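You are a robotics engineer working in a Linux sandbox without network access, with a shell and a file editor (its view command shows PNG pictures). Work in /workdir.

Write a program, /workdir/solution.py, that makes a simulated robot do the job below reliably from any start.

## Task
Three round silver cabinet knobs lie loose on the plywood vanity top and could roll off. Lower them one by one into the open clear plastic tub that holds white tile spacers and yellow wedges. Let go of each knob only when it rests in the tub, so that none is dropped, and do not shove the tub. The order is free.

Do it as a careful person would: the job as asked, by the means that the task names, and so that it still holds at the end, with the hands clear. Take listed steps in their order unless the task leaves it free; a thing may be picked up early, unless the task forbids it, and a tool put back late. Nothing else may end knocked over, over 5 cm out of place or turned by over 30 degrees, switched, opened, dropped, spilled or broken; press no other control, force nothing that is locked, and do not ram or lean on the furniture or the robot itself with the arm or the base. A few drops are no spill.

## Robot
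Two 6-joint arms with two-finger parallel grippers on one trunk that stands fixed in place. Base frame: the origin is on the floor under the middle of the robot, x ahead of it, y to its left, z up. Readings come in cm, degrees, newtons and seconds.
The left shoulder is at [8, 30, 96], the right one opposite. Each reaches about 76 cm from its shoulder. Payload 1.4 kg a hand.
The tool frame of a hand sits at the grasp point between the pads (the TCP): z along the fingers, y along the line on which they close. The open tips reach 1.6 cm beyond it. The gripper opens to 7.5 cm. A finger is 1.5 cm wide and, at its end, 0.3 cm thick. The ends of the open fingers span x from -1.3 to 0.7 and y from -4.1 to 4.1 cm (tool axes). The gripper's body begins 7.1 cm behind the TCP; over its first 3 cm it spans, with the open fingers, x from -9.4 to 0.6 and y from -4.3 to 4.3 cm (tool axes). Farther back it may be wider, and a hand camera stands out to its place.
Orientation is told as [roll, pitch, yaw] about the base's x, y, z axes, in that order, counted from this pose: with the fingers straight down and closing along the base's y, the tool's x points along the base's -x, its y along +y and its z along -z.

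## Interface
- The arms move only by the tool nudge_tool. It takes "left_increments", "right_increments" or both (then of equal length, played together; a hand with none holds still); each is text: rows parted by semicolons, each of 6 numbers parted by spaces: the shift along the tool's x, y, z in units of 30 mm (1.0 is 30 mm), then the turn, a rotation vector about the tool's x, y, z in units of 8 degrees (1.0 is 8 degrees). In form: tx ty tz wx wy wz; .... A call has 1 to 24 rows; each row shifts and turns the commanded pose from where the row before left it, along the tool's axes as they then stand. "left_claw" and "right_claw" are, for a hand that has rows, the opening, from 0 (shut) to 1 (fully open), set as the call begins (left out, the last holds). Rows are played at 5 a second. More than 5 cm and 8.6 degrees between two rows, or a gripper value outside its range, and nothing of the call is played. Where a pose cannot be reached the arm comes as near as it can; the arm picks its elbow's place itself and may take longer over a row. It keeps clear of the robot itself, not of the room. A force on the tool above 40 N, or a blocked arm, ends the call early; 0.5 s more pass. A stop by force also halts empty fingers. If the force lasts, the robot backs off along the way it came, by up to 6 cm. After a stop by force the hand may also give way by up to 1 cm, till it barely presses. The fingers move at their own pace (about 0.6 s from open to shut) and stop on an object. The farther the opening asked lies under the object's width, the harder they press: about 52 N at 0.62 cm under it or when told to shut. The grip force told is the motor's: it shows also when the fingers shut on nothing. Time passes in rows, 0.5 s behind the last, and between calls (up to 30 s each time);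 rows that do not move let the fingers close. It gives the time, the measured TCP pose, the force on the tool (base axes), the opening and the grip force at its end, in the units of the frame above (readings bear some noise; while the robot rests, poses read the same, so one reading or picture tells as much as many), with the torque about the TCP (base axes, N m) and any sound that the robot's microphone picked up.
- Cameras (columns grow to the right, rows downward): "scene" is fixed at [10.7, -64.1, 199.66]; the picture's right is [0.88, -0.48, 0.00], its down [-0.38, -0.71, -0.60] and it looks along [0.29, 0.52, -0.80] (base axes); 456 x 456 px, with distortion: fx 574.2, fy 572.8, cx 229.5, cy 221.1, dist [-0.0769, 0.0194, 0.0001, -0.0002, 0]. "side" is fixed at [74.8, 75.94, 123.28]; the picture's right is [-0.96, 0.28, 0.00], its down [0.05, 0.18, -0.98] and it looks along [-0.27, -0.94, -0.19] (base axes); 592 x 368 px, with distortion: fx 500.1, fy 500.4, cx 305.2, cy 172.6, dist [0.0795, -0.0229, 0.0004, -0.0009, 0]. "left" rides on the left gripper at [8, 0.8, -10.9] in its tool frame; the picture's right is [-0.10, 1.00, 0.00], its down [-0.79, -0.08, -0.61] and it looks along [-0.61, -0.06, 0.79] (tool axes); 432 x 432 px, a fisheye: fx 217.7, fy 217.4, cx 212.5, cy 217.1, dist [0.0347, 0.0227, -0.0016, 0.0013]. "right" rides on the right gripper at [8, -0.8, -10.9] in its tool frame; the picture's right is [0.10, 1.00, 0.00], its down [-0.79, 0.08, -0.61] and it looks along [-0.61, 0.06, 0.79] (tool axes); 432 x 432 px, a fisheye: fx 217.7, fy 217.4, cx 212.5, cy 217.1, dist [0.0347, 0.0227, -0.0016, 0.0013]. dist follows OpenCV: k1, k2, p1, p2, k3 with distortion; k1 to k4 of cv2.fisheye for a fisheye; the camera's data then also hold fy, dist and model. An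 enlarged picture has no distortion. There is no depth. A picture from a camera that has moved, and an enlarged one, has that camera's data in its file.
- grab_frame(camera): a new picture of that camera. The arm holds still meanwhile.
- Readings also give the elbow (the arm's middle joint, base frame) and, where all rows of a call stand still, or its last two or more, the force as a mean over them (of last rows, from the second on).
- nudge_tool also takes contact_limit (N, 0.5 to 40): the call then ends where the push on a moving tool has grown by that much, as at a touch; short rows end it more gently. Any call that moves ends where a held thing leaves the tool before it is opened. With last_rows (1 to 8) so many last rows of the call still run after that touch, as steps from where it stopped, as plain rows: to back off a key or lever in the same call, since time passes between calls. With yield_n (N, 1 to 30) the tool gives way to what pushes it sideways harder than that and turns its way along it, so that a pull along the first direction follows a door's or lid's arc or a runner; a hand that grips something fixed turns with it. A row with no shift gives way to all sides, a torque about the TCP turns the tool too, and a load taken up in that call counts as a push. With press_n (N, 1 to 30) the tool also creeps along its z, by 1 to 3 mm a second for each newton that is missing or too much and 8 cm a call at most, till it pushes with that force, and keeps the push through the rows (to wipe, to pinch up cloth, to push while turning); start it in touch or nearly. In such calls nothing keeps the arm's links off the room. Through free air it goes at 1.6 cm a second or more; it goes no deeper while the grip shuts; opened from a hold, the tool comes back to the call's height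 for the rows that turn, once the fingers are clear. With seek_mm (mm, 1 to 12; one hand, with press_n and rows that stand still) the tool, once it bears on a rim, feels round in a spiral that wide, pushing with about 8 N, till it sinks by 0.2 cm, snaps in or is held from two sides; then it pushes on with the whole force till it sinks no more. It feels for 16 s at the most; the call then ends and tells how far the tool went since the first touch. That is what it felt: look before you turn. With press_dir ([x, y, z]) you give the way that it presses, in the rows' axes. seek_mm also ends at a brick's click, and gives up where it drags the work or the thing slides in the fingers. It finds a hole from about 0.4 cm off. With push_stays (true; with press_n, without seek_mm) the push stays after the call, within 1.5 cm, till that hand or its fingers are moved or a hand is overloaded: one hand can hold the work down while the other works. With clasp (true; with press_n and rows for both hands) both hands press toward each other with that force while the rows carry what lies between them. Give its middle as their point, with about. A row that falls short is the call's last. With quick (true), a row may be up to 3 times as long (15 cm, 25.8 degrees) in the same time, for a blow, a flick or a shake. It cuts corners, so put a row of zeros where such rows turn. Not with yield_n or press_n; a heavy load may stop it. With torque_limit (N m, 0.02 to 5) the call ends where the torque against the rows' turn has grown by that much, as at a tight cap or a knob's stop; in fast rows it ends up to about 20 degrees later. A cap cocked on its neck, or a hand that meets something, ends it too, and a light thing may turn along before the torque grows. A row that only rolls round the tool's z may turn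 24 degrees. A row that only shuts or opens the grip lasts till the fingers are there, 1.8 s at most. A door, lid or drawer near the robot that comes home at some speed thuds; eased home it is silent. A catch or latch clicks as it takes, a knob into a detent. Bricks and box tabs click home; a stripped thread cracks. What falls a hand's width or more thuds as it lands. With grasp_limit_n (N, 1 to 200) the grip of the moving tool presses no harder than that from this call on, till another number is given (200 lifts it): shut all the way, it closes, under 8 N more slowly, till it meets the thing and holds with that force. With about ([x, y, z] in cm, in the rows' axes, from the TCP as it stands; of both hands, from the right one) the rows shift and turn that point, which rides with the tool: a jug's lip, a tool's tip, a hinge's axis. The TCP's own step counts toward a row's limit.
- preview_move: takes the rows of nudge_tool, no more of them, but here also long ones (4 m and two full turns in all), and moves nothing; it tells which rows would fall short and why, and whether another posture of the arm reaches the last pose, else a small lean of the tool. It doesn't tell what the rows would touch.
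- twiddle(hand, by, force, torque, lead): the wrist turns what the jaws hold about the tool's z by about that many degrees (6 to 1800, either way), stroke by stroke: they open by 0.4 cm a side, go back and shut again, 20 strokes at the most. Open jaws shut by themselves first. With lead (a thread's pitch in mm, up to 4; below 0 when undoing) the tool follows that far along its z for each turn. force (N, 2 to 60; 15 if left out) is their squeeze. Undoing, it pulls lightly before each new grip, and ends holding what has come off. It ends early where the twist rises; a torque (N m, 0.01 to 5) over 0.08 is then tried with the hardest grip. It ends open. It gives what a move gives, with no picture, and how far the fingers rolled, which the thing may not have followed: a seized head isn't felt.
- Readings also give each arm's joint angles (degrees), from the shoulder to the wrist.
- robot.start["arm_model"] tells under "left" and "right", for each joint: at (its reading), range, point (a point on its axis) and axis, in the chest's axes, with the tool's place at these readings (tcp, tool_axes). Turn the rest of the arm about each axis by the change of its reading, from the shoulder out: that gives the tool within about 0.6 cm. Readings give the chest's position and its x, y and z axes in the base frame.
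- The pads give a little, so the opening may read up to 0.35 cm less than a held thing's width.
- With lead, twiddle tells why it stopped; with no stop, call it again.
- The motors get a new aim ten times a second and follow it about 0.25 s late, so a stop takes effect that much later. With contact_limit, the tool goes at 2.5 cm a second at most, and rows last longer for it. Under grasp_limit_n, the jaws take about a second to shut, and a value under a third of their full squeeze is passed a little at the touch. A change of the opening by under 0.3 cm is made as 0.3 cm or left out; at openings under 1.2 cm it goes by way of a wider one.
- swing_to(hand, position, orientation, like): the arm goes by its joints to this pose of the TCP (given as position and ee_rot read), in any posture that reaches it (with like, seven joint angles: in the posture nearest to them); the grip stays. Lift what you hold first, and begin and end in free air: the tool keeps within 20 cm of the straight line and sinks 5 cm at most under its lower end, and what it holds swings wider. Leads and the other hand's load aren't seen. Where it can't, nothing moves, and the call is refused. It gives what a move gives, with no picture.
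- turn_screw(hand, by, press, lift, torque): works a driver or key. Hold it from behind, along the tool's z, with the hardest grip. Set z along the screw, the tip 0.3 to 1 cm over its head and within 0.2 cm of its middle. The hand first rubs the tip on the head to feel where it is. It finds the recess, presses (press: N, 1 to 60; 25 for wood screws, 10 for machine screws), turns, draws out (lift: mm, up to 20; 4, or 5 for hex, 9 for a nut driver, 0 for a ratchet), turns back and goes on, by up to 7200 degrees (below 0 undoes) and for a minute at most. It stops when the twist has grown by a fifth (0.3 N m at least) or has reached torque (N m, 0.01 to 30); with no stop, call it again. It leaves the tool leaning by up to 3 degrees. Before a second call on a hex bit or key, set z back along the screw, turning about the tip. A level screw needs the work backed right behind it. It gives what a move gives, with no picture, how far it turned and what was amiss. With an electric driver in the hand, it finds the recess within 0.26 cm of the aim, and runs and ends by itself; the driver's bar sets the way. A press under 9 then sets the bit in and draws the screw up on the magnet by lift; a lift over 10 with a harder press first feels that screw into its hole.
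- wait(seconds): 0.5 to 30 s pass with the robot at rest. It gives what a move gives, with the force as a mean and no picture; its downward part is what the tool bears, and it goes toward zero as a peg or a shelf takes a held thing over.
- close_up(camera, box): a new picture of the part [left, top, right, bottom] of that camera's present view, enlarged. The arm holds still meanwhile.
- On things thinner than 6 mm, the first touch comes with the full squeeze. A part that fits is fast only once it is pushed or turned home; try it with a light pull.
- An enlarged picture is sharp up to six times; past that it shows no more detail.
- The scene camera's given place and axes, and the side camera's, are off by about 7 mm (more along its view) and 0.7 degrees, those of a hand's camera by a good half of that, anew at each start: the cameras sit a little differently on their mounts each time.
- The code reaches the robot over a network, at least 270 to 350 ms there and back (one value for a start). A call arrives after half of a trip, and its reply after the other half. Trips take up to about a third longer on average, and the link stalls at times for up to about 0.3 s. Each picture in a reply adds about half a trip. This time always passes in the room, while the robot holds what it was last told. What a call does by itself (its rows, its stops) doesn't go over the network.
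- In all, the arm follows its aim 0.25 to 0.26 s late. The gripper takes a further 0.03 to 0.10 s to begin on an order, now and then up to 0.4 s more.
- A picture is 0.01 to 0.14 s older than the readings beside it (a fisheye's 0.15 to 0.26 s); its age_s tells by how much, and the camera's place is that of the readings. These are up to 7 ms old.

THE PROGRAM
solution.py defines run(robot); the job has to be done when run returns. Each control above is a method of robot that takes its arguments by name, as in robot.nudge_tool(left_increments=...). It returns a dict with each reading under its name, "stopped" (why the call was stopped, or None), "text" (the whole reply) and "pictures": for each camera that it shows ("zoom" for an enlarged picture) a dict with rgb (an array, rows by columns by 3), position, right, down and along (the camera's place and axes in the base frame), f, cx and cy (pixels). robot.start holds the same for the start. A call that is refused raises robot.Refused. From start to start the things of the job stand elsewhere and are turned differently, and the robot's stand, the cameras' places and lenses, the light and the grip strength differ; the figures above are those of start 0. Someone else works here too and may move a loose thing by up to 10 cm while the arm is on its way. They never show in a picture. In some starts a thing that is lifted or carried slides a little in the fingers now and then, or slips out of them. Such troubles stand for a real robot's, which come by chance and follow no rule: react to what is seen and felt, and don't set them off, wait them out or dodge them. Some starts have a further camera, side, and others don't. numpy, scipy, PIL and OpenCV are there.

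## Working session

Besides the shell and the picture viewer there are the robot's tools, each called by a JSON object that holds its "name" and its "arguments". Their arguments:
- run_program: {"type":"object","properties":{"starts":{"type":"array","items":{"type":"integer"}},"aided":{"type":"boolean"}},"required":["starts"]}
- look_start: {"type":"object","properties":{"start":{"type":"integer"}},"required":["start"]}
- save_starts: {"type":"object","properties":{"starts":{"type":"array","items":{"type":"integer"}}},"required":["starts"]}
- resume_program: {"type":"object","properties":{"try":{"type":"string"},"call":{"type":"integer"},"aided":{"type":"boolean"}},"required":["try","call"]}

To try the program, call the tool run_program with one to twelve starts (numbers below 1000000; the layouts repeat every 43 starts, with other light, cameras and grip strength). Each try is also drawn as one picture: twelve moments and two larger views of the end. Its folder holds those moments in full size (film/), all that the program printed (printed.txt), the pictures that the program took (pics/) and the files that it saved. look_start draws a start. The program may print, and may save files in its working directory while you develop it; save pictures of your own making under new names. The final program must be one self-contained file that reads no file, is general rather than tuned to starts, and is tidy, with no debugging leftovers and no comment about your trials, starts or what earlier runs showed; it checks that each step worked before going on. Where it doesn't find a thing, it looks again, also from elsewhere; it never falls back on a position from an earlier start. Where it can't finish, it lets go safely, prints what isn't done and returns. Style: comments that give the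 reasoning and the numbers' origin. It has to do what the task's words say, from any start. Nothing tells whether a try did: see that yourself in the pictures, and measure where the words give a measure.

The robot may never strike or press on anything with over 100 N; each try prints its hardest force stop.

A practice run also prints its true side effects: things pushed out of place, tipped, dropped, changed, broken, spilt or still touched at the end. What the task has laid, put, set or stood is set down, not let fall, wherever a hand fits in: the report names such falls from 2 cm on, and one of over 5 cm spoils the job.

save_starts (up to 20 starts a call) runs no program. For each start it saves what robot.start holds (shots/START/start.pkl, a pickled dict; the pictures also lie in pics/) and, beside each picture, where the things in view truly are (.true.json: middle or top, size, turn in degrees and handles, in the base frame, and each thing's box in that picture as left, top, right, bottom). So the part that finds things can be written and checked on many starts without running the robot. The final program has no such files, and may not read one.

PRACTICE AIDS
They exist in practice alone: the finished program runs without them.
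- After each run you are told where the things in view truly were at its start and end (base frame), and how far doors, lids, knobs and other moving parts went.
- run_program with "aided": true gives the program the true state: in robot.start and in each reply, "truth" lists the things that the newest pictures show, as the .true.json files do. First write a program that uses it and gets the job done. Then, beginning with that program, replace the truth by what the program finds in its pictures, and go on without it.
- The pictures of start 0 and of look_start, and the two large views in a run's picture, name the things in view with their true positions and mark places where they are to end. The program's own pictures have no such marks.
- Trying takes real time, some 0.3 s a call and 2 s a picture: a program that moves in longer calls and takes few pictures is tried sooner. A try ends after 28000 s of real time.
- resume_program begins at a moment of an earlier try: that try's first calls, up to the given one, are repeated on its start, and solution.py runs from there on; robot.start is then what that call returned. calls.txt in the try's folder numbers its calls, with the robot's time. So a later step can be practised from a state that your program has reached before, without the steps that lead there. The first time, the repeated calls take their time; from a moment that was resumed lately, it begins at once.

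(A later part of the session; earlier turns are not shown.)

```bash
cd /workdir; cat src/a_head.py src/b_vision.py
```

```text
"""Lower three loose cabinet knobs, one by one, into the tub of tile spacers and wedges.

The scene camera says roughly where the knobs, the tub and the tall screw box are. A planner picks
the arm, the grip and the spot in the tub that leave the most room. The hand's own camera then
guides the fingers, because it sits on the hand and so shares the arm's errors. A knob is let go
only after the arm has stalled on it inside the tub.

Units: cm and degrees, in the robot's base frame.
"""

import copy
import itertools
import math
from collections import namedtuple

import cv2
import numpy as np
from scipy.ndimage import maximum_filter
from scipy.sparse.csgraph import dijkstra
from scipy.spatial.transform import Rotation

UP = np.array([0.0, 0.0, 1.0])
DOWN = np.diag([-1.0, 1.0, -1.0])  # the tool's axes at ee_rot = 0
TIP = np.array([0.7, 0.0, 1.6])  # from the TCP to between the fingers' lowest corners: a hand's pose is told there
WIDEST = 7.5  # the gripper's full opening

KNOB_COUNT = 3
TOP = 89.6  # height of the vanity; the hand camera corrects the arm's idea of it at every knob
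WORK_AREA = ((30.0, 80.0), (-45.0, 55.0))  # x and y of the part of the top that the arms can reach

# The things' measured shapes. A knob is a turned part: (radius, height) from its face to its stem.
KNOB_PROFILE = np.array([(1.35, 0), (1.58, 0.4), (1.38, 0.8), (0.595, 1.2), (0.595, 2.2), (0.79, 2.5)])
KNOB_MIDDLE = np.array([0.0, 0.0, 0.9])
KNOB_RIM = np.array([0.0, 0.0, 0.4])  # the middle of its widest ring
KNOB_WIDTH = 3.16
KNOB_SLANTS = (0, 110.6, 180)  # of its axis when it rests on its face, on its side and on its stem
KNOB_RADIUS = 1.65  # of a ball about its middle that stands in for it as an obstacle
TUB_HALF = np.array([6.5, 7.25])  # inside the rim; x runs along the wedges
TUB_HEIGHT = 7.8
TUB_LIP = 0.8  # width of the lip, wall included
TUB_DRAFT = 0.08  # the walls lean out by so much per cm
TUB_CORNER = 1.7  # radius
SPACER_TOP = 1.9  # the wedges lie on the spacers, this high over the vanity
WEDGE_HALF = np.array([4.5, 0.95])
WEDGE_ENDS = (0.25, 1.4)  # thickness at the thin and at the thick end
WEDGES = ((-0.45, -4.82, 0), (0.37, -2.4, 178), (0.0, 0.0, -2), (-0.37, 2.4, 180), (-0.25, 4.8, 1))  # x, y, turn
BOX_HALF = np.array([5.2, 4.3])  # the screw box's green lid
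BOX_HEIGHT = 17.3


# ---------------------------------------------------------------------------------------- geometry


def unit(v):
    return v / np.linalg.norm(v, axis=-1, keepdims=True)


def dot(a, b):
    return np.sum(a * b, axis=-1)


def turned(order, *angles):
    """Rotation matrices for turns about the named moving axes; the angles may be arrays."""
    angles = np.stack(np.broadcast_arrays(*angles), axis=-1)
    rotations = Rotation.from_euler(order, angles.reshape(-1, len(order)), degrees=True)
    return rotations.as_matrix().reshape(angles.shape[:-1] + (3, 3))


def spun(rotation_vector):
    return Rotation.from_rotvec(rotation_vector).as_matrix()


def aimed(heading, tilt):
    """A hand's axes when its fingers lean from straight down by the tilt, towards the heading."""
    return turned("ZY", heading, -tilt) @ DOWN


def limited(v, length):
    return v * min(1.0, length / (np.linalg.norm(v) + 1e-9))


def bearing(v):
    return math.degrees(math.atan2(v[1], v[0]))


def combinations(*values):
    """Every combination of the values, as one flat array for each argument."""
    return [a.ravel() for a in np.meshgrid(*values, indexing="ij")]


def rounded_rectangle(xy, half, radius):
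    """Signed distance from a rectangle with round corners; negative inside."""
    d = np.abs(xy) - (half - radius)
    x, y = d[..., 0], d[..., 1]
    return np.hypot(np.maximum(x, 0), np.maximum(y, 0)) + np.minimum(np.maximum(x, y), 0) - radius


class Pose:
    """A place and the axes there, as columns; or a whole array of them."""

    def __init__(self, at, axes):
        self.at, self.axes = np.asarray(at, float), np.asarray(axes, float)

    @staticmethod
    def standing(x, y, turn=0.0):
        return Pose([x, y, TOP], turned("Z", turn))

    @staticmethod
    def stack(poses):
        return Pose([p.at for p in poses], [p.axes for p in poses])

    def __len__(self):
        return len(self.at)

    def __getitem__(self, index):
        return Pose(self.at[index], self.axes[index])

    def __matmul__(self, other):
        return Pose(self.at + (self.axes @ other.at[..., None])[..., 0], self.axes @ other.axes)

    def inverse(self):
        return Pose(-self.at @ self.axes, self.axes.T)

    def moved(self, shift):
        return Pose(self.at + shift, self.axes)

    def turned_about(self, pivot, rotation):
        return Pose(pivot + rotation @ (self.at - pivot), rotation @ self.axes)

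    def place(self, points):
        """Own coordinates to outer ones."""
        if np.ndim(points) == 1:
            return self.at + self.axes @ points
        return self.at[..., None, :] + points @ np.swapaxes(self.axes, -1, -2)

    def local(self, points):
        """Outer coordinates to own ones."""
        return (points - self.at) @ self.axes

    def towards(self, other, share):
        turn = Rotation.from_matrix(other.axes @ np.swapaxes(self.axes, -1, -2)).as_rotvec()
        return Pose(self.at + share * (other.at - self.at), spun(share * turn) @ self.axes)

    def angle_to(self, other):
        return np.degrees(np.arccos(np.clip((np.sum(self.axes * other.axes, axis=(-2, -1)) - 1) / 2, -1, 1)))

    def line_to(self, other, step, turn_step):
        """Evenly spaced poses from this one to the other, both included."""
        count = max(np.linalg.norm(other.at - self.at) / step, self.angle_to(other) / turn_step, 1)
        return self.towards(other, np.linspace(0, 1, math.ceil(count) + 1)[:, None])


# ---------------------------------------------------------------------------------------- pictures


class View:
    """A camera at a pose, with the picture that it took there."""

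    def __init__(self, picture, pose=None):
        self.picture = picture
        self.rgb = np.asarray(picture["rgb"], np.float32)
        self.size = np.array(self.rgb.shape[1::-1])
        axes = np.transpose([picture[name] for name in ("right", "down", "along")])
        self.pose = pose or Pose(picture["position"], Rotation.from_matrix(axes).as_matrix())
        self.focal = np.array([picture["f"], picture.get("fy", picture["f"])])
        self.centre = np.array([picture["cx"], picture["cy"]])
        self.fisheye = picture.get("model") == "fisheye"
        # Only the radial terms count: the tangential ones move no pixel by a tenth of its width.
        dist = picture.get("dist")
        self.dist = [0] * 4 if dist is None else list(dist[:4]) if self.fisheye else [dist[0], dist[1], dist[4], 0]

    def stretch(self, radius):
        return np.polyval(self.dist[::-1] + [1], np.minimum(radius, 1.5) ** 2)

    def project(self, points):
        c = self.pose.local(points)
        aside = np.hypot(c[..., 0], c[..., 1]) + 1e-9
        radius = np.arctan2(aside, c[..., 2]) if self.fisheye else aside / np.maximum(c[..., 2], 1e-3)
        return self.centre + self.focal * c[..., :2] * (radius * self.stretch(radius) / aside)[..., None]

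    def rays(self, pixels):
        d = (pixels - self.centre) / self.focal
        seen = radius = np.linalg.norm(d, axis=-1) + 1e-9
        for _ in range(8):
            radius = seen / self.stretch(radius)
        angle = radius if self.fisheye else np.arctan(radius)
        ray = np.concatenate([d * (np.sin(angle) / seen)[..., None], np.cos(angle)[..., None]], axis=-1)
        return ray @ self.pose.axes.T

    def shows(self, pixels):
        inside = np.all((pixels > 2) & (pixels < self.size - 3), axis=-1)
        if self.fisheye:  # its corners are black
            inside &= np.linalg.norm(pixels - self.centre, axis=-1) < 1.12 * self.focal[0]
        return inside

    def scale(self, point):
        """Pixels per cm at that point."""
        across = 0.5 * unit(np.cross(point - self.pose.at, self.pose.axes[:, 1]))
        return float(np.linalg.norm(self.project(point + across) - self.project(point - across)))

    def tints(self):
        """Redness, warmth and light. As logarithms of ratios the first two ignore shade and exposure."""
        r, g, b = np.moveaxis(np.log(cv2.GaussianBlur(self.rgb, (0, 0), 0.6) + 10), -1, 0)
        return r - g, g - b, g

    def yellow(self):
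        # Before scaling: wood -0.15, white 0, the cloth 0.4, wedges 1.1 and about 0.5 where they shine.
        redness, warmth, _ = self.tints()
        return np.clip((warmth - 1.5 * redness - 0.1) / 0.9, 0, 1) * np.clip((redness + 0.1) / 0.1, 0, 1)

    def green(self):
        # The lid has a redness of -0.1 to -0.35 and a warmth of 0.4; blue things have less warmth.
        redness, warmth, _ = self.tints()
        return np.clip(np.minimum(0.02 - redness, warmth - 0.05) / 0.15, 0, 1)

    def from_above(self, image, level):
        """The image laid out on a level over the work area, and which of its cells are in view."""
        pixels = self.project(np.dstack([GRID, np.full(GRID.shape[:2], level)]))
        seen = self.shows(pixels)
        return sample(image, np.where(seen[..., None], pixels, -5)), seen


CELL = 0.25
GRID = np.stack(np.meshgrid(*[np.arange(low, high, CELL) for low, high in WORK_AREA], indexing="ij"), axis=-1)


def sample(image, pixels):
    maps = pixels.astype(np.float32).reshape(-1, pixels.shape[-2], 2)
    return cv2.remap(image, maps, None, cv2.INTER_LINEAR).reshape(pixels.shape[:-1] + image.shape[2:])


def contrast(plan, stencil, turn=0.0):
    """For each cell: the plan's mean over a stencil's inside, less its mean over the surround."""
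    span = np.arange(-9, 9.01, CELL)
    xy = np.stack(np.meshgrid(span, span, indexing="ij"), axis=-1) @ turned("Z", turn)[:2, :2]
    inside, around = stencil(xy)
    kernel = inside / inside.sum() - around / around.sum()
    return cv2.filter2D(plan, -1, kernel, borderType=cv2.BORDER_CONSTANT)


def best_match(plan, stencil):
    """Where, and turned how, a stencil that is alike after half a turn fits best; and how well."""
    turns = np.arange(0, 180, 5)
    scores = np.array([contrast(plan, stencil, turn) for turn in turns])
    k, i, j = np.unravel_index(scores.argmax(), scores.shape)
    return Pose.standing(*GRID[i, j], turns[k]), scores.max()


class Edges:
    """How sharply an image changes across a given direction, softly limited to 0..1.

    With one channel the image has to fall in that direction; with more, any change counts."""

    def __init__(self, image, blur, weak):
        image = cv2.GaussianBlur(np.atleast_3d(image), (0, 0), blur)
        self.slopes = [np.atleast_3d(cv2.Sobel(image, -1, *order, scale=blur / 8)) for order in ((1, 0), (0, 1))]
        self.weak = weak

    def across(self, pixels, normals):
        """The change across the direction, and the change along the edge."""
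        gx, gy = (sample(slope, pixels) for slope in self.slopes)
        nx, ny = normals[..., :1].astype(np.float32), normals[..., 1:].astype(np.float32)
        across, along = gx * nx + gy * ny, gx * ny - gy * nx
        if across.shape[-1] == 1:
            return np.maximum(-across[..., 0], 0), np.abs(along[..., 0])
        return np.linalg.norm(across, axis=-1), np.linalg.norm(along, axis=-1)


class Shape:
    """A rigid thing that is found by laying its outline on a picture's edges."""

    middle = np.zeros(3)
    weak = 1.0  # an edge of this slope counts half

    def __init__(self, view):
        self.view = view
        self.image = self.feature()

    def feature(self):
        """The image in which the thing has edges."""
        raise NotImplementedError

    def outline(self, eye):
        """Edge points seen from that eye and their tangents, in own coordinates."""
        raise NotImplementedError

    def drawn(self, pose):
        """The outline's points in the room and in the picture, and its normals in the picture."""
        points, tangents = self.outline(pose.local(self.view.pose.at))
        pixels = self.view.project(pose.place(points))
        along = unit(self.view.project(pose.place(points + 0.02 * tangents)) - pixels)
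        return pose.place(points), pixels, np.c_[-along[:, 1], along[:, 0]]

    def agreement(self, edges, pixels, normals):
        """0 to 1 for each point of an outline: whether it lies on an edge that runs its way."""
        across, along = edges.across(pixels, normals)
        return np.maximum(across - along, 0) / (across + self.weak)

    def score(self, pose):
        """The agreement in the outline's weakest directions; a straight edge or a corner lacks some."""
        _, pixels, normals = self.drawn(pose)
        edges = Edges(self.image, max(1.0, 0.05 * self.view.scale(pose.place(self.middle))), self.weak)
        sectors = (np.degrees(np.arctan2(normals[:, 1], normals[:, 0])) // 30 % 6).astype(int)
        sums = np.bincount(sectors, self.agreement(edges, pixels, normals), 6)
        return float(np.sort(sums / np.maximum(np.bincount(sectors, minlength=6), 1))[:3].mean())

    def search(self, poses, reach, ranges=(1.0,)):
        """The best of the poses after sliding each across the view by up to reach, at several ranges."""
        eye = self.view.pose.at
        scale = self.view.scale(poses[0].place(self.middle))
        edges = Edges(self.image, max(1.0, 0.06 * scale), self.weak)
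        steps = np.arange(-reach * scale, reach * scale, max(1.0, 0.07 * scale))
        shifts = np.stack(combinations(steps, steps), axis=-1)
        best_score, best = -1.0, None
        for pose in poses:
            for share in ranges:
                middle = eye + share * (pose.place(self.middle) - eye)
                trial = pose.moved(middle - pose.place(self.middle))
                _, pixels, normals = self.drawn(trial)
                scores = self.agreement(edges, pixels + shifts[:, None], normals).mean(axis=1)
                if scores.max() > best_score:
                    ray = self.view.rays(self.view.project(middle) + shifts[scores.argmax()])
                    best_score, best = scores.max(), trial.moved(eye + ray * np.linalg.norm(middle - eye) - middle)
        return best

    def fit(self, pose, reaches, shift, tilt, turn):
        """Refine the pose on edges that lie within ever shorter reach of the outline.

        shift, tilt and turn say how far the given pose may be off. Also gives the share of the
        outline in view that ends on an edge."""
        scale = self.view.scale(pose.place(self.middle))
        # Neighbouring points share their errors, so each counts as if it were 0.15 cm off.
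        prior = np.diag((0.15 * scale / np.r_[[shift] * 3, np.radians([tilt, tilt, turn])]) ** 2)
        total = np.zeros(6)
        for reach in reaches:
            span = max(1.5, reach * scale)
            edges = Edges(self.image, max(0.8, 0.025 * scale, 0.15 * span), self.weak)
            points, pixels, normals = self.drawn(pose)
            steps = np.linspace(-span, span, 25)
            slope, _ = edges.across(pixels[:, None] + steps[:, None] * normals[:, None], normals[:, None])
            peak = np.argmax(slope * np.exp(-((steps / span) ** 2)), axis=1)
            crest = (np.abs(steps - steps[peak, None]) <= max(1.0, span / 11)) * slope**4 + 1e-15
            offsets = crest @ steps / crest.sum(axis=1)
            strength = slope[np.arange(len(peak)), peak]
            strength = strength / (strength + self.weak) * self.view.shows(pixels)

            middle = pose.place(self.middle)
            motions = list(np.eye(3)) + [np.cross(axis, points - middle) for axis in pose.axes.T]
            jacobian = np.transpose([dot(self.view.project(points + m / 1e3) - pixels, normals) * 1e3 for m in motions])
            step = np.zeros(6)
            for tolerance in (0.5, 0.5, 0.25, 0.25, 0.25):
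                weights = strength / (1 + ((offsets - jacobian @ step) / max(0.5, tolerance * span)) ** 2)
                weighted = jacobian.T * weights
                step = np.linalg.solve(weighted @ jacobian + prior, weighted @ offsets - prior @ total)
            total += step
            pose = pose.turned_about(middle, spun(pose.axes @ step[3:])).moved(step[:3])
        on_edge = np.abs(offsets - jacobian @ step) < max(0.8, 0.5 * span)
        return pose, float(np.mean(strength * on_edge) / max(self.view.shows(pixels).mean(), 0.6))


class KnobShape(Shape):
    middle = KNOB_MIDDLE
    weak = 2.0

    def feature(self):
        # The metal mirrors its surroundings, so neither the colour nor the sign of an edge is known.
        return cv2.cvtColor(self.view.rgb / 255, cv2.COLOR_RGB2Lab) * np.float32([1, 1.5, 1.5])

    def outline(self, eye):
        sight = unit(eye - self.middle)
        profile = np.vstack([(0, 0), KNOB_PROFILE, (0, KNOB_PROFILE[-1, 1])])
        facets = np.diff(profile, axis=0)
        facing = math.atan2(sight[1], sight[0])
        points, tangents = [], []
        for k, (radius, height) in enumerate(KNOB_PROFILE):
            angle = facing + 0.05 + np.linspace(-np.pi, np.pi, int(20 * radius) + 8, endpoint=False)
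            out = np.c_[np.cos(angle), np.sin(angle), 0 * angle]
            below, above = (dz * out @ sight - dr * sight[2] > 0 for dr, dz in facets[k : k + 2])
            # Rings 2 and 4 are soft bends, which show only as part of the silhouette.
            shown = below ^ above if k in (2, 4) else below | above
            points.append(radius * out[shown] + height * UP)
            tangents.append(np.cross(UP, out[shown]))
        for start, (dr, dz) in zip(KNOB_PROFILE[1:-1], facets[2:-1]):
            cosine = dr * sight[2] / (dz * math.hypot(*sight[:2]) + 1e-9)
            if abs(cosine) < 0.95:
                count = int(math.hypot(dr, dz) / 0.18)
                radius, height = (start + np.outer((np.arange(count) + 0.5) / count, (dr, dz))).T
                for angle in facing + np.array([1, -1]) * math.acos(cosine):
                    out = np.array([math.cos(angle), math.sin(angle), 0])
                    points.append(np.outer(radius, out) + np.outer(height, UP))
                    tangents.append(np.tile(unit(dr * out + dz * UP), (count, 1)))
        points, tangents = np.vstack(points), np.vstack(tangents)
        ray = points[:, None] + np.arange(0.1, 3.5, 0.1)[:, None] * sight
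        solid = np.interp(ray[..., 2], KNOB_PROFILE[:, 1], KNOB_PROFILE[:, 0], left=0, right=0)
        clear = np.all(np.hypot(ray[..., 0], ray[..., 1]) > solid - 0.02, axis=1)
        return points[clear], tangents[clear]


class FingerShape(Shape):
    """The last 2 cm of the wide open fingers, in the hand's frame."""

    middle = np.array([-0.7, 0.0, -1.0])
    weak = 0.15

    def feature(self):
        return -np.log(self.view.rgb.max(axis=2) + 12)

    def outline(self, eye):
        lines = [((-1.12, 0, 0), (-2.5, 0, -1.55), 10), ((0.16, 0.57, -2), (0, 0.3, 0), 10), ((0, 0.23, 0), (0, 0.12, 0), 6)]
        points, tangents = [], []
        for side in (1, -1):
            for start, end, count in lines:
                start, end = ((np.array(p) + [0, WIDEST / 2, 0]) * [1, side, 1] for p in (start, end))
                points.append(start + np.outer((np.arange(count) + 0.5) / count, end - start))
                tangents.append(np.tile(side * unit(end - start), (count, 1)))
        return np.vstack(points), np.vstack(tangents)


def wedge_poses():
    return [Pose([x, y, SPACER_TOP], turned("Z", turn)) for x, y, turn in WEDGES]


def wedge_thickness(x):
    return np.interp(x, [-WEDGE_HALF[0], WEDGE_HALF[0]], WEDGE_ENDS)


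def fill_height(points):
    """The height of the tub's contents under the points, all in the tub's frame."""
    height = np.full(points.shape[:-1], SPACER_TOP)
    for wedge in wedge_poses():
        local = wedge.local(points)
        height += np.all(np.abs(local[..., :2]) < WEDGE_HALF, axis=-1) * wedge_thickness(local[..., 0])
    return height


class TubShape(Shape):
    """The clear tub hardly shows, so it is found by the silhouette of the yellow wedges in it."""

    middle = np.array([0.0, 0.0, SPACER_TOP + 0.7])
    weak = 0.06

    def __init__(self, view, knobs):
        super().__init__(view)
        self.knobs = knobs  # in the tub's frame; they hide some of the outline

    def feature(self):
        return self.view.yellow()

    @staticmethod
    def stencil(xy):
        block = rounded_rectangle(xy, np.array([4.5, 5.75]), 0)
        stripes = np.abs((xy[..., 1] + 1.2) % 2.4 - 1.2) < WEDGE_HALF[1]
        return (block < 0) & stripes, ((block > 0.4) & (block < 2.2)) | ((block < 0) & ~stripes)

    @staticmethod
    def covered(eye, points):
        """Whether the rays from the eye through the points meet a wedge."""
        slope = (WEDGE_ENDS[1] - WEDGE_ENDS[0]) / (2 * WEDGE_HALF[0])
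        faces = np.array([(1, 0, 0), (-1, 0, 0), (0, 1, 0), (0, -1, 0), (0, 0, -1), (-slope, 0, 1)])
        levels = np.r_[np.repeat(WEDGE_HALF, 2), 0, np.mean(WEDGE_ENDS)]
        hit = np.zeros(len(points), bool)
        for wedge in wedge_poses():
            closing = (points - eye) @ wedge.axes @ faces.T + 1e-12
            crossing = (levels - faces @ wedge.local(eye)) / closing
            hit |= np.where(closing < 0, crossing, 0).max(axis=1) < np.where(closing > 0, crossing, np.inf).min(axis=1)
        return hit

    def outline(self, eye):
        top = np.array([(-1, -1), (1, -1), (1, 1), (-1, 1)]) * WEDGE_HALF
        corners = np.r_[np.c_[top, np.zeros(4)], np.c_[top, wedge_thickness(top[:, 0])]]
        pairs = [pair for k in range(4) for pair in ((k, (k + 1) % 4), (4 + k, 4 + (k + 1) % 4), (k, 4 + k))]
        points, tangents = [], []
        for wedge in wedge_poses():
            for start, end in wedge.place(corners)[np.array(pairs)]:
                # The short ends alone fix the place along the wedges, so they get more points per cm.
                count = min(14, int(np.linalg.norm(end - start) / 0.3))
                points.append(start + np.outer((np.arange(count) + 0.5) / max(count, 1), end - start))
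                tangents.append(np.tile(unit(end - start), (count, 1)))
        points, tangents = np.vstack(points), np.vstack(tangents)
        aside = unit(np.cross(points - eye, tangents))
        left, right = (self.covered(eye, points + s * 0.03 * aside) for s in (1, -1))
        # Gaps under 0.2 cm wide blur away.
        outward = np.where(right, 1, -1)[:, None]
        keep = (left ^ right) & ~self.covered(eye, points + 0.2 * outward * aside)
        for knob in self.knobs:
            keep &= np.linalg.norm(np.cross(knob.place(KNOB_MIDDLE) - eye, unit(points - eye)), axis=1) > KNOB_RADIUS
        return points[keep], (outward * tangents)[keep]


def stands(thing):
    return thing.axes[2, 2] > 0.5


def resting(seen):
    """The nearest pose in which a thing rests on the vanity: upright, or a knob that has toppled."""
    if stands(seen):
        return Pose.standing(*seen.at[:2], bearing(seen.axes[:, 0]))
    slant = min(KNOB_SLANTS[1:], key=lambda slant: abs(math.cos(math.radians(slant)) - seen.axes[2, 2]))
    return toppled(seen, bearing(seen.axes[:, 2]), slant)


def toppled(knob, heading, slant):
    """The knob turned about its middle, and set on the vanity."""
    axes = turned("ZY", heading, slant)
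    knob = Pose(knob.place(KNOB_MIDDLE) - axes @ KNOB_MIDDLE, axes)
    return knob.moved(UP * (TOP - lowest_point(knob)))


def lowest_point(knobs):
    """The height of the lowest point of knobs in any attitude."""
    upright = knobs.axes[..., 2, 2, None]
    rings = KNOB_PROFILE[:, 1] * upright - KNOB_PROFILE[:, 0] * np.sqrt(np.maximum(1 - upright**2, 0))
    return knobs.at[..., 2] + rings.min(axis=-1)


def on_vanity(view, seen, middle):
    """A far thing's range is better told by the vanity's height than by its size in the picture."""
    ray = seen.place(middle) - view.pose.at
    return resting(seen.moved(ray * (resting(seen).place(middle) - seen.place(middle))[2] / ray[2]))


def match_knob(view, guesses, reach, ranges=(1.0,)):
    """The knob within reach of one of the guesses in a close-up, and the quality of the match."""
    shape = KnobShape(view)
    fits = []
    # The search is coarse in range, so a guess that is already good may end better without it.
    for start in (shape.search(guesses, reach, ranges), guesses[0]):
        knob, _ = shape.fit(start, (0.3, 0.2, 0.12, 0.08, 0.08), shift=1, tilt=6, turn=0.01)
        fits.append((knob, shape.score(knob)))
    return max(fits, key=lambda fit: fit[1])


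def attitudes(knob):
    """A knob at the same place on the vanity, in all the ways that it can rest."""
    on_face, on_side, on_stem = KNOB_SLANTS
    ways = [(0, on_face), (0, on_stem)] + [(heading, on_side) for heading in range(0, 360, 20)]
    return [toppled(knob, *way) for way in ways]


def match_tub(view, guesses, knobs, tilt):
    """The tub, with these knobs in it, near one of the guesses; and the quality of the match."""
    shape = TubShape(view, knobs)
    fits = [shape.fit(pose, (1.2, 0.8, 0.5, 0.3, 0.2, 0.15), shift=2, tilt=tilt, turn=10) for pose in guesses]
    fits.append(shape.fit(guesses[0], (0.4, 0.3, 0.2, 0.15), shift=2, tilt=tilt, turn=10))
    return max(fits, key=lambda fit: fit[1])


def guess_tub(view, known):
    """The tub roughly, by its block of wedges, in each quarter turn that is near the one known."""
    plan, _ = view.from_above(view.yellow(), TOP + TubShape.middle[2])
    tub, score = best_match(plan, TubShape.stencil)
    if score < 0.2:  # the wedges score 0.3 to 0.75, the yellow cloth up to 0.13
        return []
    turns = [tub @ Pose(np.zeros(3), turned("Z", turn)) for turn in (0, 90, 180, 270)]
    return [tub for tub in turns if known is None or tub.angle_to(known) <= 91]


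def find_box(view):
    """The screw box, by the green frame of its lid."""

    def stencil(xy):
        d = rounded_rectangle(xy, BOX_HALF, 0)
        return (d < 0) & (d > -0.9), ((d > 1) & (d < 2.5)) | ((d < -1.8) & (d > -3))

    plan, _ = view.from_above(view.green(), TOP + BOX_HEIGHT - 0.3)
    return best_match(plan, stencil)


def knob_candidates(view):
    """Places where a knob-sized blob differs from the wood around it, likeliest first."""

    def stencil(xy):
        r = np.linalg.norm(xy, axis=-1)
        return r < 1.4, (r > 2.3) & (r < 3.3)

    plan, seen = view.from_above(np.dstack(view.tints()), TOP + KNOB_MIDDLE[2])
    redness, warmth, light = np.moveaxis(plan, -1, 0)
    wood = np.float32((redness > 0.2) & (warmth > 0.15) & (warmth < 0.7) & (light > 4.3))
    nearby = cv2.GaussianBlur(wood, (0, 0), 3 / CELL)
    ground = cv2.GaussianBlur(plan * wood[..., None], (0, 0), 3 / CELL) / (nearby[..., None] + 1e-6)
    # The metal is about 0.2 less tinted than the wood, or darker.
    odd = np.clip(np.linalg.norm(np.maximum(ground - plan, 0) / np.float32([0.2, 0.2, 0.8]), axis=-1), 0, 1)
    # Its highlights tell a knob from the corner of a big, evenly dark or white thing.
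    window = (int(2 / CELL),) * 2
    sparkle = np.sqrt(np.maximum(cv2.blur(light**2, window) - cv2.blur(light, window) ** 2, 0))
    score = contrast(odd, stencil) * np.clip(sparkle / 0.35, 0.3, 1) * (nearby > 0.2) * seen
    peaks = (score == maximum_filter(score, int(3 / CELL))) & (score > 0.2)
    return [Pose.standing(x, y) for x, y in GRID[peaks][np.argsort(-score[peaks])]]
```

```bash
cd /workdir; cat src/c_arm.py src/d_plan.py
```

```text
# ---------------------------------------------------------------------------------------- arms

SOFT_GRIP = 14  # N; if the pads miss the rim, a hard squeeze would shoot the knob away
FIRM_GRIP = 38  # N; the pads' corners alone hold the rim, so a jolt must not move it
SCENE_DOUBT = 3.5  # the scene camera's 7 mm and 0.7 degrees, some 130 cm away, plus the arm's own error
ARM_DOUBT = 1.5  # how far the arm's error changes from one posture to another
JOINT_MARGIN = 4  # degrees kept from the joints' stops
REACH_MARGIN = 0.5  # kept from full stretch, for the corrections that are still to come


class Setback(Exception):
    """A step did not work out; the job goes on from a fresh look."""


class Linkage:
    """An arm's joints in closed form: a turret, three hinges in one plane, a sideways swing and a roll."""

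    JOINTS = [0, 1, 3, 4, 5, 6]  # the third of the seven that are told never moves

    def __init__(self, model, chest):
        axis, point = np.array(model["axis"]), np.array(model["point"]) + chest
        hand = Pose(chest + model["tcp"], np.transpose(model["tool_axes"])) @ Pose(TIP, np.eye(3))
        wrist = point[6] + axis[6] * ((point[5] - point[6]) @ axis[6])
        ahead = np.cross(axis[1], UP)
        self.base = point[0]
        self.shoulder = (point[1] - self.base) @ ahead, point[1][2]
        self.lengths = np.linalg.norm(np.diff([point[1], point[3], point[4], wrist], axis=0), axis=1)
        self.wrist = hand.local(wrist)
        self.limits = np.array(model["range"])[self.JOINTS].T + [[JOINT_MARGIN], [-JOINT_MARGIN]]
        swing_sign = -(axis[5] @ ahead) * (hand.axes[:, 0] @ ahead)
        self.signs = np.sign([axis[0] @ UP, 1, 1, 1, swing_sign, axis[6] @ hand.axes[:, 2]])
        self.zero = np.zeros(6)
        self.zero = np.array(model["at"])[self.JOINTS] - self.solve(Pose.stack([hand]))[0][0]

    def solve(self, hands):
        """For each pose: the joint angles, the reach to spare, and points along the forearm and wrist."""
        wrist = hands.place(self.wrist)
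        x, y, z = np.moveaxis(hands.axes, -1, 0)
        ahead = unit((wrist - self.base) * [1, 1, 0])
        across = np.cross(UP, ahead)

        def along(pitch):
            return ahead * np.sin(pitch)[:, None] + UP * np.cos(pitch)[:, None]

        upper, fore, last = self.lengths
        pitch = np.arctan2(dot(z, ahead), z[:, 2]) % (2 * np.pi)
        link = along(pitch)
        hinge = wrist - last * link
        out, up = dot(hinge - self.base, ahead) - self.shoulder[0], hinge[:, 2] - self.shoulder[1]
        span = np.hypot(out, up)
        bend = np.arccos(np.clip((span**2 - upper**2 - fore**2) / (2 * upper * fore), -1, 1))
        lift = np.arctan2(out, up) - np.arctan2(fore * np.sin(bend), upper + fore * np.cos(bend))
        swing_axis = np.cross(across, link)
        swing = np.arcsin(np.clip(dot(z, across), -1, 1))
        roll = np.arctan2(-dot(y, swing_axis), dot(x, swing_axis))
        angles = np.c_[np.arctan2(ahead[:, 1], ahead[:, 0]), lift, bend, pitch - lift - bend, swing, roll]
        points = [hinge - back * along(lift + bend) for back in (0, 4, 8, 12, 16)]
        points += [wrist - 4 * link, wrist - 6 * swing_axis, wrist - 6 * swing_axis - 3 * link]
        return np.degrees(angles) * self.signs + self.zero, upper + fore - span, np.stack(points, axis=1)

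    def within_stretch(self, hands):
        """The poses, leaning by up to 4 degrees more where the arm would else be too short."""
        axes = hands.axes.copy()
        for _ in range(8):
            short = self.solve(Pose(hands.at, axes))[1] < 0.15
            axes[short] = axes[short] @ turned("Y", -0.5)
        return Pose(hands.at, axes)


def hand_balls(opening, held=None):
    """The hand and its load as rows of x, y, z and radius, from the robot's description and pictures."""
    z = np.linspace(0, -8.7, 13)
    near = np.interp(-z, [0, 2.9, 6.1, 8.7], [0, 0.25, 0.9, -0.1])
    far = np.interp(-z, [0, 4.1, 6.6], [-1.12, -4.9, -9.7])
    inner = np.full_like(z, opening / 2)
    outer = inner + np.interp(-z, [0, 2, 6.6], [0.3, 0.57, 2.2])
    edges = ((near, inner), (near, outer), (far, outer))
    fingers = [np.c_[x, side * y, z, 0 * z] for side in (1, -1) for x, y in edges]
    corners = list(itertools.product([-0.1], [-4.3, 0, 4.3], [-8.7, -9.7, -10.7, -11.7], [0]))
    body = list(itertools.product([-8.7, -5.2, -1.7], [-2.9, 0, 2.9], [-10.2], [1.6]))
    motor = [(-5.1, 0, z, 3) for z in (-12.6, -15.1, -17.6)]
    camera = [(x, 0, -13.7, 0.8) for x in (-0.7, 0.8, 2.3, 3.8, 5.3)] + [(7.7, y, -12.9, 1.6) for y in (-0.8, 0.8)]
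    load = [] if held is None else [[*held.place(KNOB_MIDDLE), KNOB_RADIUS]]
    return np.vstack(fingers + [corners, body, motor, camera] + load)


class Camera:
    """One of the robot's cameras, as it stands."""

    def __init__(self, robot, name):
        self.robot, self.name = robot, name
        self.lens = robot.start["pictures"][name]

    def view_of(self, picture):
        return View(picture)

    def whole_view(self):
        return View(self.lens)

    def look(self):
        return self.view_of(self.robot.grab_frame(camera=self.name)["pictures"][self.name])

    def close_up(self, point, radius):
        """An enlarged picture of what lies within the radius of the point."""
        view = self.whole_view()
        half = min(radius * view.scale(point), view.size.min() / 2 - 1)
        middle = np.clip(view.project(point), half, view.size - half)
        box = [int(edge) for edge in (*(middle - half), *(middle + half))]
        return self.view_of(self.robot.close_up(camera=self.name, box=box)["pictures"]["zoom"])


class Arm(Camera):
    """An arm with its hand camera. Its poses are the motors' readings, corrected by what it has seen."""

    def __init__(self, robot, name):
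        super().__init__(robot, name)
        self.linkage = Linkage(robot.start["arm_model"][name], np.array(robot.start["chest position"]))
        self.offset, self.twist, self.doubt = np.zeros(3), np.eye(3), SCENE_DOUBT
        self.read(robot.start)
        self.command = self.reading
        self.told_mount = self.mount = self.reading.inverse() @ View(self.lens).pose
        self.held = None  # the pose in the hand of the knob that it grips
        # At the gate the hand is drawn back from the vanity; at home it is out of the scene camera's way too.
        self.gate, self.home = self.outstretched(15, 23, 6.5, 5), self.outstretched(60, 24, 6.5, 5)

    def outstretched(self, outwards, length, height, tilt):
        heading = outwards * np.sign(self.linkage.base[1])
        x, y, _ = self.linkage.base + turned("Z", heading) @ [length, 0, 0]
        return Pose([x, y, TOP + height], aimed(heading, tilt))

    def read(self, reply):
        axes = Rotation.from_euler("xyz", reply[f"{self.name}_ee_rot"], degrees=True).as_matrix() @ DOWN
        self.reading = Pose(reply[f"{self.name}_position"] + axes @ TIP, axes)
        self.width = reply[f"{self.name}_gripper_width"]

    @property
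    def hand(self):
        return Pose(self.reading.at + self.offset, self.reading.axes @ self.twist)

    @property
    def lead(self):
        """How far the command runs ahead of the soft joints."""
        return self.command.at - self.reading.at

    def as_read(self, hands):
        return Pose(hands.at - self.offset, hands.axes @ self.twist.T)

    def reaches(self, hands, margin=REACH_MARGIN):
        angles, spare, _ = self.linkage.solve(self.as_read(hands))
        low, high = self.linkage.limits
        off_own_arm = np.linalg.norm((hands.at - self.linkage.base)[:, :2], axis=1) > 19
        return off_own_arm & (spare > margin) & np.all((angles > low) & (angles < high), axis=1)

    def above(self, hands, lift):
        """The poses lifted, and leaning as much more as it takes to keep them in reach."""
        lifted = Pose(hands.at + np.outer(lift, UP), hands.axes.copy())
        for _ in range(12):
            short = ~self.reaches(lifted)
            lifted.axes[short] = lifted.axes[short] @ turned("Y", -2.5)
        return lifted

    def balls(self, hands, shape):
        """Middles and radii of balls that cover the hand, given as its shape, and the forearm."""
        links = self.linkage.solve(self.as_read(hands))[2] + self.offset
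        return np.hstack([hands.place(shape[:, :3]), links]), np.r_[shape[:, 3], [4.0] * links.shape[1]]

    def play(self, rows, **options):
        text = "; ".join(" ".join(f"{value:.5f}" for value in row) for row in rows)
        try:
            reply = self.robot.nudge_tool(**{f"{self.name}_increments": text}, **options)
        except self.robot.Refused as refusal:
            self.command = self.reading
            raise Setback(f"a move of the {self.name} arm was refused: {refusal}") from refusal
        self.read(reply)
        cut_short = reply["stopped"] or ("out of reach" in reply["text"] and "out of reach")
        if cut_short:
            self.command = self.reading
        # A knob is 1.6 cm wide at the least, and the pads give 0.35.
        if self.held is not None and (self.width < 0.9 or "left the tool" in str(cut_short)):
            self.held = None
            raise Setback("a knob slipped out of the fingers")
        if cut_short:
            raise Setback(f"the {self.name} arm stopped: {cut_short}")

    def drive(self, command, step):
        """Lead the command along a line, a step and 4 degrees a row."""
        line = self.linkage.within_stretch(self.command.line_to(command, step, 4))
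        tcp = Pose.stack([self.command, *line[1:]]) @ Pose(-TIP, np.eye(3))
        back = np.swapaxes(tcp.axes[:-1], 1, 2)
        shifts = (back @ np.diff(tcp.at, axis=0)[..., None])[..., 0]
        turns = Rotation.from_matrix(back @ tcp.axes[1:]).as_rotvec(degrees=True)
        self.command = line[-1]
        for rows in np.array_split(np.c_[shifts / 3, turns / 8], math.ceil(len(turns) / 24)):
            self.play(rows)

    def move(self, hand, step=1.0):
        """The command keeps its lead: upwards against the sag, and on short ways against friction too."""
        short = np.linalg.norm((hand.at - self.hand.at)[:2]) < 3
        self.drive(self.as_read(hand).moved(np.r_[short * self.lead[:2], max(self.lead[2], 0)]), step)

    def shift(self, change):
        self.drive(self.command.moved(change), 0.5)

    def settle(self, point, tolerance):
        """The soft joints stop short of the command, so lead it on until the hand is at the point."""
        for _ in range(5):
            error = point - self.hand.at
            # More than 2.5 cm of lead is no longer friction and sag: something is in the way.
            if np.linalg.norm(error) < tolerance or np.linalg.norm(self.lead + 0.8 * error) > 2.5:
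                break
            self.shift(0.8 * error)

    def open(self, width):
        self.held = None
        self.play(np.zeros((2, 6)), **{f"{self.name}_claw": min(width / WIDEST, 1.0)})

    def shut(self, force):
        self.play(np.zeros((3, 6)), grasp_limit_n=force, **{f"{self.name}_claw": 0.0})

    def view_of(self, picture):
        self.reading = View(picture).pose @ self.told_mount.inverse()
        return View(picture, self.hand @ self.mount)

    def whole_view(self):
        return View(self.lens, self.hand @ self.mount)

    def find_fingers(self):
        """Measure the camera's place against the open fingertips; it is told up to 2 cm wrong."""
        shape = FingerShape(self.close_up(self.hand.place(FingerShape.middle), 5.5))
        fingers = shape.search([self.hand], 1.4, np.arange(0.88, 1.13, 0.02))
        fingers, quality = shape.fit(fingers, (0.15, 0.1, 0.08), shift=1, tilt=0.01, turn=0.01)
        if quality < 0.4:  # 0.6 with all edges in sight, 0.15 by chance
            return False
        self.mount = fingers.inverse() @ shape.view.pose
        return True

    def learn(self, seen, expected=None):
        """Correct the hand's pose by a thing that rests on the vanity, and give the thing's own pose.

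        The thing's height tells the hand's. If it stands, its slant tells the hand's slant. If it is
        expected at a place, the difference is put down to the hand, as far as that is in doubt; but
        a much greater one means that the thing has been moved."""
        if stands(seen):
            upright = spun(0.8 * np.cross(seen.axes[:, 2], UP))  # a part of it is the fit's own noise
            seen = seen.turned_about(self.hand.at, upright)
            self.twist = self.reading.axes.T @ upright @ self.hand.axes
        thing = resting(seen)
        change = UP * (thing.at - seen.at)
        if expected is not None:
            aside = (expected.place(KNOB_MIDDLE) - thing.place(KNOB_MIDDLE)) * [1, 1, 0]
            if np.linalg.norm(aside) < self.doubt + 1:
                aside = limited(aside, self.doubt)
                thing, change, self.doubt = thing.moved(aside), change + aside, 0.0
        self.offset = self.offset + change
        return thing


# ---------------------------------------------------------------------------------------- planning

PICK_OPENING = 4.6  # 0.7 cm to spare on either side of a knob's head
PICK_HOVER = 6.0  # from this high the hand camera sees a knob well, and the fingers clear it by 3.5 cm
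PICK_TILT = 40  # about what it takes to reach into the tub, so that the knob lands nearly level
RELEASE_OPENING = 3.8  # no wider, to keep off the tub's walls and the other knobs
RIM_HOVER = 3.0  # a knob crosses the tub's rim so high: the stretched arm sags by up to 1.4 cm
KNOB_SPACING = 3.7  # between knobs in the tub: a head's width and a finger
ROOMY = 2.5  # more clearance than this is worth nothing more
TIGHT = 0.1  # and less than this is no way to go
STROKE = 3.0  # a pushed knob stays on the pad for so long

Plan = namedtuple("Plan", "hand hover score")
Push = namedtuple("Push", "axes way strokes score")


class Room:
    """What the hands have to keep clear of. The cloth and the mask are too low and far back to matter."""

    def __init__(self):
        self.tub = self.box = None
        self.loose = []  # knobs on the vanity
        self.stowed = []  # knobs in the tub, in its frame

    def inside_tub(self, points):
        """How far the points lie within the rim, seen from above."""
        if self.tub is None:
            return np.full(np.shape(points)[:-1], -np.inf)
        return -rounded_rectangle(self.tub.local(points)[..., :2], TUB_HALF, TUB_CORNER)

    def clearance(self, arm, hands, shape, taken=None):
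        """For each pose, the smallest gap between the arm and anything but the knob to be taken."""
        points, radii = arm.balls(hands, shape)
        height = points[..., 2] - TOP
        inside = self.inside_tub(points)
        off_wall = np.maximum(inside - TUB_DRAFT * np.maximum(TUB_HEIGHT - height, 0), -inside - TUB_LIP)
        off_box = rounded_rectangle(self.box.local(points)[..., :2], BOX_HALF, 0.5)
        gaps = np.where(radii > 0, height, np.inf)  # the fingers are meant to come down to the top
        for aside, top in ((off_wall, TUB_HEIGHT), (off_box, BOX_HEIGHT)):
            gaps = np.minimum(gaps, np.hypot(np.maximum(aside, 0), np.maximum(height - top, 0)))
        # Brushing a knob does less harm than touching the tub or the box, so 1.2 cm less will do.
        for knob in [knob for knob in self.loose if knob is not taken] + [self.tub @ knob for knob in self.stowed]:
            gaps = np.minimum(gaps, np.linalg.norm(points - knob.place(KNOB_MIDDLE), axis=-1) - KNOB_RADIUS + 1.2)
        return np.min(gaps - radii, axis=1)


def rate_descents(arm, room, hands, lift, shape, taken=None):
    """For each pose a hover above it, and the clearance on the way down; -inf if there is none."""
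    hovers = arm.above(hands, lift)
    usable = arm.reaches(hands) & arm.reaches(hovers)
    gaps = np.where(usable, ROOMY, -np.inf)
    for share in (0, 0.3, 0.65, 1):
        usable &= gaps > TIGHT
        if usable.any():
            on_the_way = hands[usable].towards(hovers[usable], share)
            gaps[usable] = np.minimum(gaps[usable], room.clearance(arm, on_the_way, shape, taken))
    return hovers, np.where(gaps > TIGHT, gaps, -np.inf)


def grip_pose(knob, axes):
    """The hand with the knob's rim between its pads. Anywhere else the knob tapers, and slips.

    The tips go down to the vanity, or 1 cm under the rim. Seen from the side a finger ends in a
    square corner, and the rim goes to the middle of its width at that height."""
    rim = knob.place(KNOB_RIM)
    depth = min(rim[2] - TOP, 1.0)
    fingers = axes[..., 2]
    ahead = np.clip(depth / np.tan(2 * np.arccos(-fingers[..., 2:])), -0.3, 0.3)
    return Pose(rim - depth * UP - ahead * unit(fingers * [1, 1, 0]), axes)


def plan_pick(arm, room, knob, axes=None):
    """The best way for the arm to come down on a knob; with these axes, if any are given."""
    straight = bearing(knob.at - arm.linkage.base)
    turn, tilt = combinations(np.arange(-90, 91, 7.5), np.arange(10, 56, 2.5))
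    costs = 0.005 * np.abs(turn) + 0.015 * np.abs(tilt - PICK_TILT) if axes is None else 0
    hands = grip_pose(knob, aimed(straight + turn, tilt) if axes is None else axes[None])
    hovers, gaps = rate_descents(arm, room, hands, PICK_HOVER, hand_balls(PICK_OPENING), knob)
    # Closing at a slant to a lying knob's axis would spin it away.
    scores = gaps - costs - 3 * np.abs(hands.axes[:, :, 1] @ knob.axes[:, 2])
    best = scores.argmax()
    return Plan(hands[best], hovers[best], scores[best])


def plan_push(arm, taker, room, knob):
    """How the arm can slide a knob along the vanity, with the flat of a finger, to where the taker gets it."""
    side = np.sign(taker.linkage.base[1] - arm.linkage.base[1])
    rest = copy.copy(room)
    rest.loose = [other for other in room.loose if other is not knob]
    # The front edge is not seen, but the box stands back from it, so its middle marks safe ground.
    nearest = min(knob.at[0] - 1, room.box.at[0] - 2)
    best = Push(None, None, 0, -np.inf)
    for heading in range(-45, 46, 15):
        way = side * turned("Z", heading)[:, 1]
        axes = aimed(heading, np.arange(15, 51, 5))
        gaps = np.full(len(axes), ROOMY)
        for strokes in range(7):
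            pushed = knob.moved(strokes * STROKE * way)
            _, here = rate_descents(arm, rest, grip_pose(pushed, axes), PICK_HOVER, hand_balls(PICK_OPENING + 1))
            gaps = np.minimum(gaps, here)
            if pushed.at[0] < nearest or gaps.max() < best.score or np.isinf(gaps.max()):
                break
            # The knob may stop a centimetre short.
            score = min(gaps.max(), plan_pick(taker, rest, pushed.moved(-way)).score) - 0.1 * strokes
            if strokes and score > best.score:
                best = Push(axes[gaps.argmax()], way, strokes, score)
    return best


def support_height(spots):
    """How high a knob comes to rest at spots in the tub's frame: on the highest point under its face."""
    under = turned("Z", np.arange(0, 360, 30)) @ [KNOB_PROFILE[0, 0], 0, 0]
    return fill_height(spots[..., None, :] + under).max(axis=-1)


# Spots on the wedges where a knob may be set down, in the tub's frame.
SPOTS = np.stack(combinations(np.arange(-3.75, 3.8, 0.75), np.arange(-5.25, 5.3, 0.75), [0.0]), axis=-1)
SPOTS[:, 2] = support_height(SPOTS)


def plan_drops(arm, room, held, spots):
    """For each of the spots, the best way to set down a knob that is held so."""
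    turn, tilt = combinations(np.arange(-50, 51, 10), np.arange(25, 68, 3))
    axes = aimed(bearing(room.tub.at - arm.linkage.base) + turn, tilt)
    knobs = Pose(np.zeros((len(axes), 3)), axes) @ held
    undersides = np.c_[knobs.place(KNOB_MIDDLE)[:, :2], lowest_point(knobs)]
    places = room.tub.place(spots)[:, None] - undersides
    hands = Pose(places.reshape(-1, 3), np.tile(axes, (len(spots), 1, 1)))
    lift = np.repeat(TUB_HEIGHT + RIM_HOVER - spots[:, 2], len(axes))
    hovers, gaps = rate_descents(arm, room, hands, lift, hand_balls(RELEASE_OPENING, held))
    # A knob that lands on an edge sinks flat when it is let go: the less of that, the better.
    slant = np.abs(np.degrees(np.arccos(np.clip(knobs.axes[:, 2, 2, None], -1, 1))) - KNOB_SLANTS).min(axis=1)
    scores = gaps.reshape(len(spots), -1) - 0.003 * np.abs(turn) - 0.015 * slant
    # The wedges lie loose, and tip under a knob near their ends.
    scores -= 0.2 * np.maximum(np.abs(spots[:, :1]) - 2.25, 0)
    for knob in room.stowed:
        scores -= crowding(spots, knob.place(KNOB_MIDDLE))[:, None]
    best = np.arange(len(spots)) * len(axes) + scores.argmax(axis=1)
    return Plan(hands[best], hovers[best], scores.max(axis=1))


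def crowding(one, other):
    return 1.5 * np.maximum(KNOB_SPACING - np.linalg.norm((one - other)[..., :2], axis=-1), 0)


def allot(ratings):
    """One of the SPOTS for each knob, given how each rates them, such that the worst off does best."""
    choices = combinations(*[np.argsort(-rating)[:60] for rating in ratings])
    scores = np.array([np.maximum(rating[spots], -9) for rating, spots in zip(ratings, choices)])
    worth = scores.min(axis=0) + 0.3 * scores.mean(axis=0)
    for one, other in itertools.combinations(choices, 2):
        worth -= crowding(SPOTS[one], SPOTS[other])
    return [spots[worth.argmax()] for spots in choices]


def plan_route(arm, room, goal):
    """Straight legs from the hand to the goal, by way of the gate or of poses above and behind the two."""
    start, shape = arm.hand, hand_balls(arm.width, arm.held)
    ends = Pose.stack([start, goal])
    lift, back, end = combinations([0, 2, 5, 9, 15], [0, 5, 10, 16, 22], [0, 1])
    outward = unit((ends.at - arm.linkage.base) * [1, 1, 0])
    vias = arm.above(ends[end].moved(-back[:, None] * outward[end]), ends.at[:, 2].max() - ends.at[end, 2] + lift)
    vias = Pose.stack([arm.gate, *vias])
    usable = arm.reaches(vias) & (room.clearance(arm, vias, shape) > 1)
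    if arm.held is not None:  # a knob is not carried out over the floor
        usable &= vias.at[:, 0] > ends.at[:, 0].min() - 1
    nodes = Pose.stack([start, goal, *vias[usable]])
    wanted = 1.5 + max(arm.doubt, ARM_DOUBT)
    least = min(0.3, room.clearance(arm, ends, shape).min() - 0.1)

    def surcharge(one, other):
        leg = nodes[one].line_to(nodes[other], 1.0, 4)
        gaps = room.clearance(arm, leg, shape)
        if gaps.min() < least or not arm.reaches(leg, -0.2)[1:].all():
            return np.inf
        return 2 * np.sum(np.maximum(wanted - gaps, 0) ** 2)

    # Legs are costed by length and turn first, and for clearance only once the best route uses them.
    costs = 3 + np.linalg.norm(nodes.at[:, None] - nodes.at, axis=-1) + 0.1 * nodes[:, None].angle_to(nodes)
    checked = set()
    while True:
        totals, following = dijkstra(costs, indices=1, return_predecessors=True)
        if not np.isfinite(totals[0]):
            raise Setback(f"the {arm.name} arm has no clear way")
        route = [0]
        while route[-1] != 1:
            route.append(following[route[-1]])
        fresh = set(zip(route, route[1:])) - checked
        if not fresh:
            return nodes[route[1:]]
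        for one, other in fresh:
            costs[other, one] += surcharge(one, other)
        checked |= fresh
```

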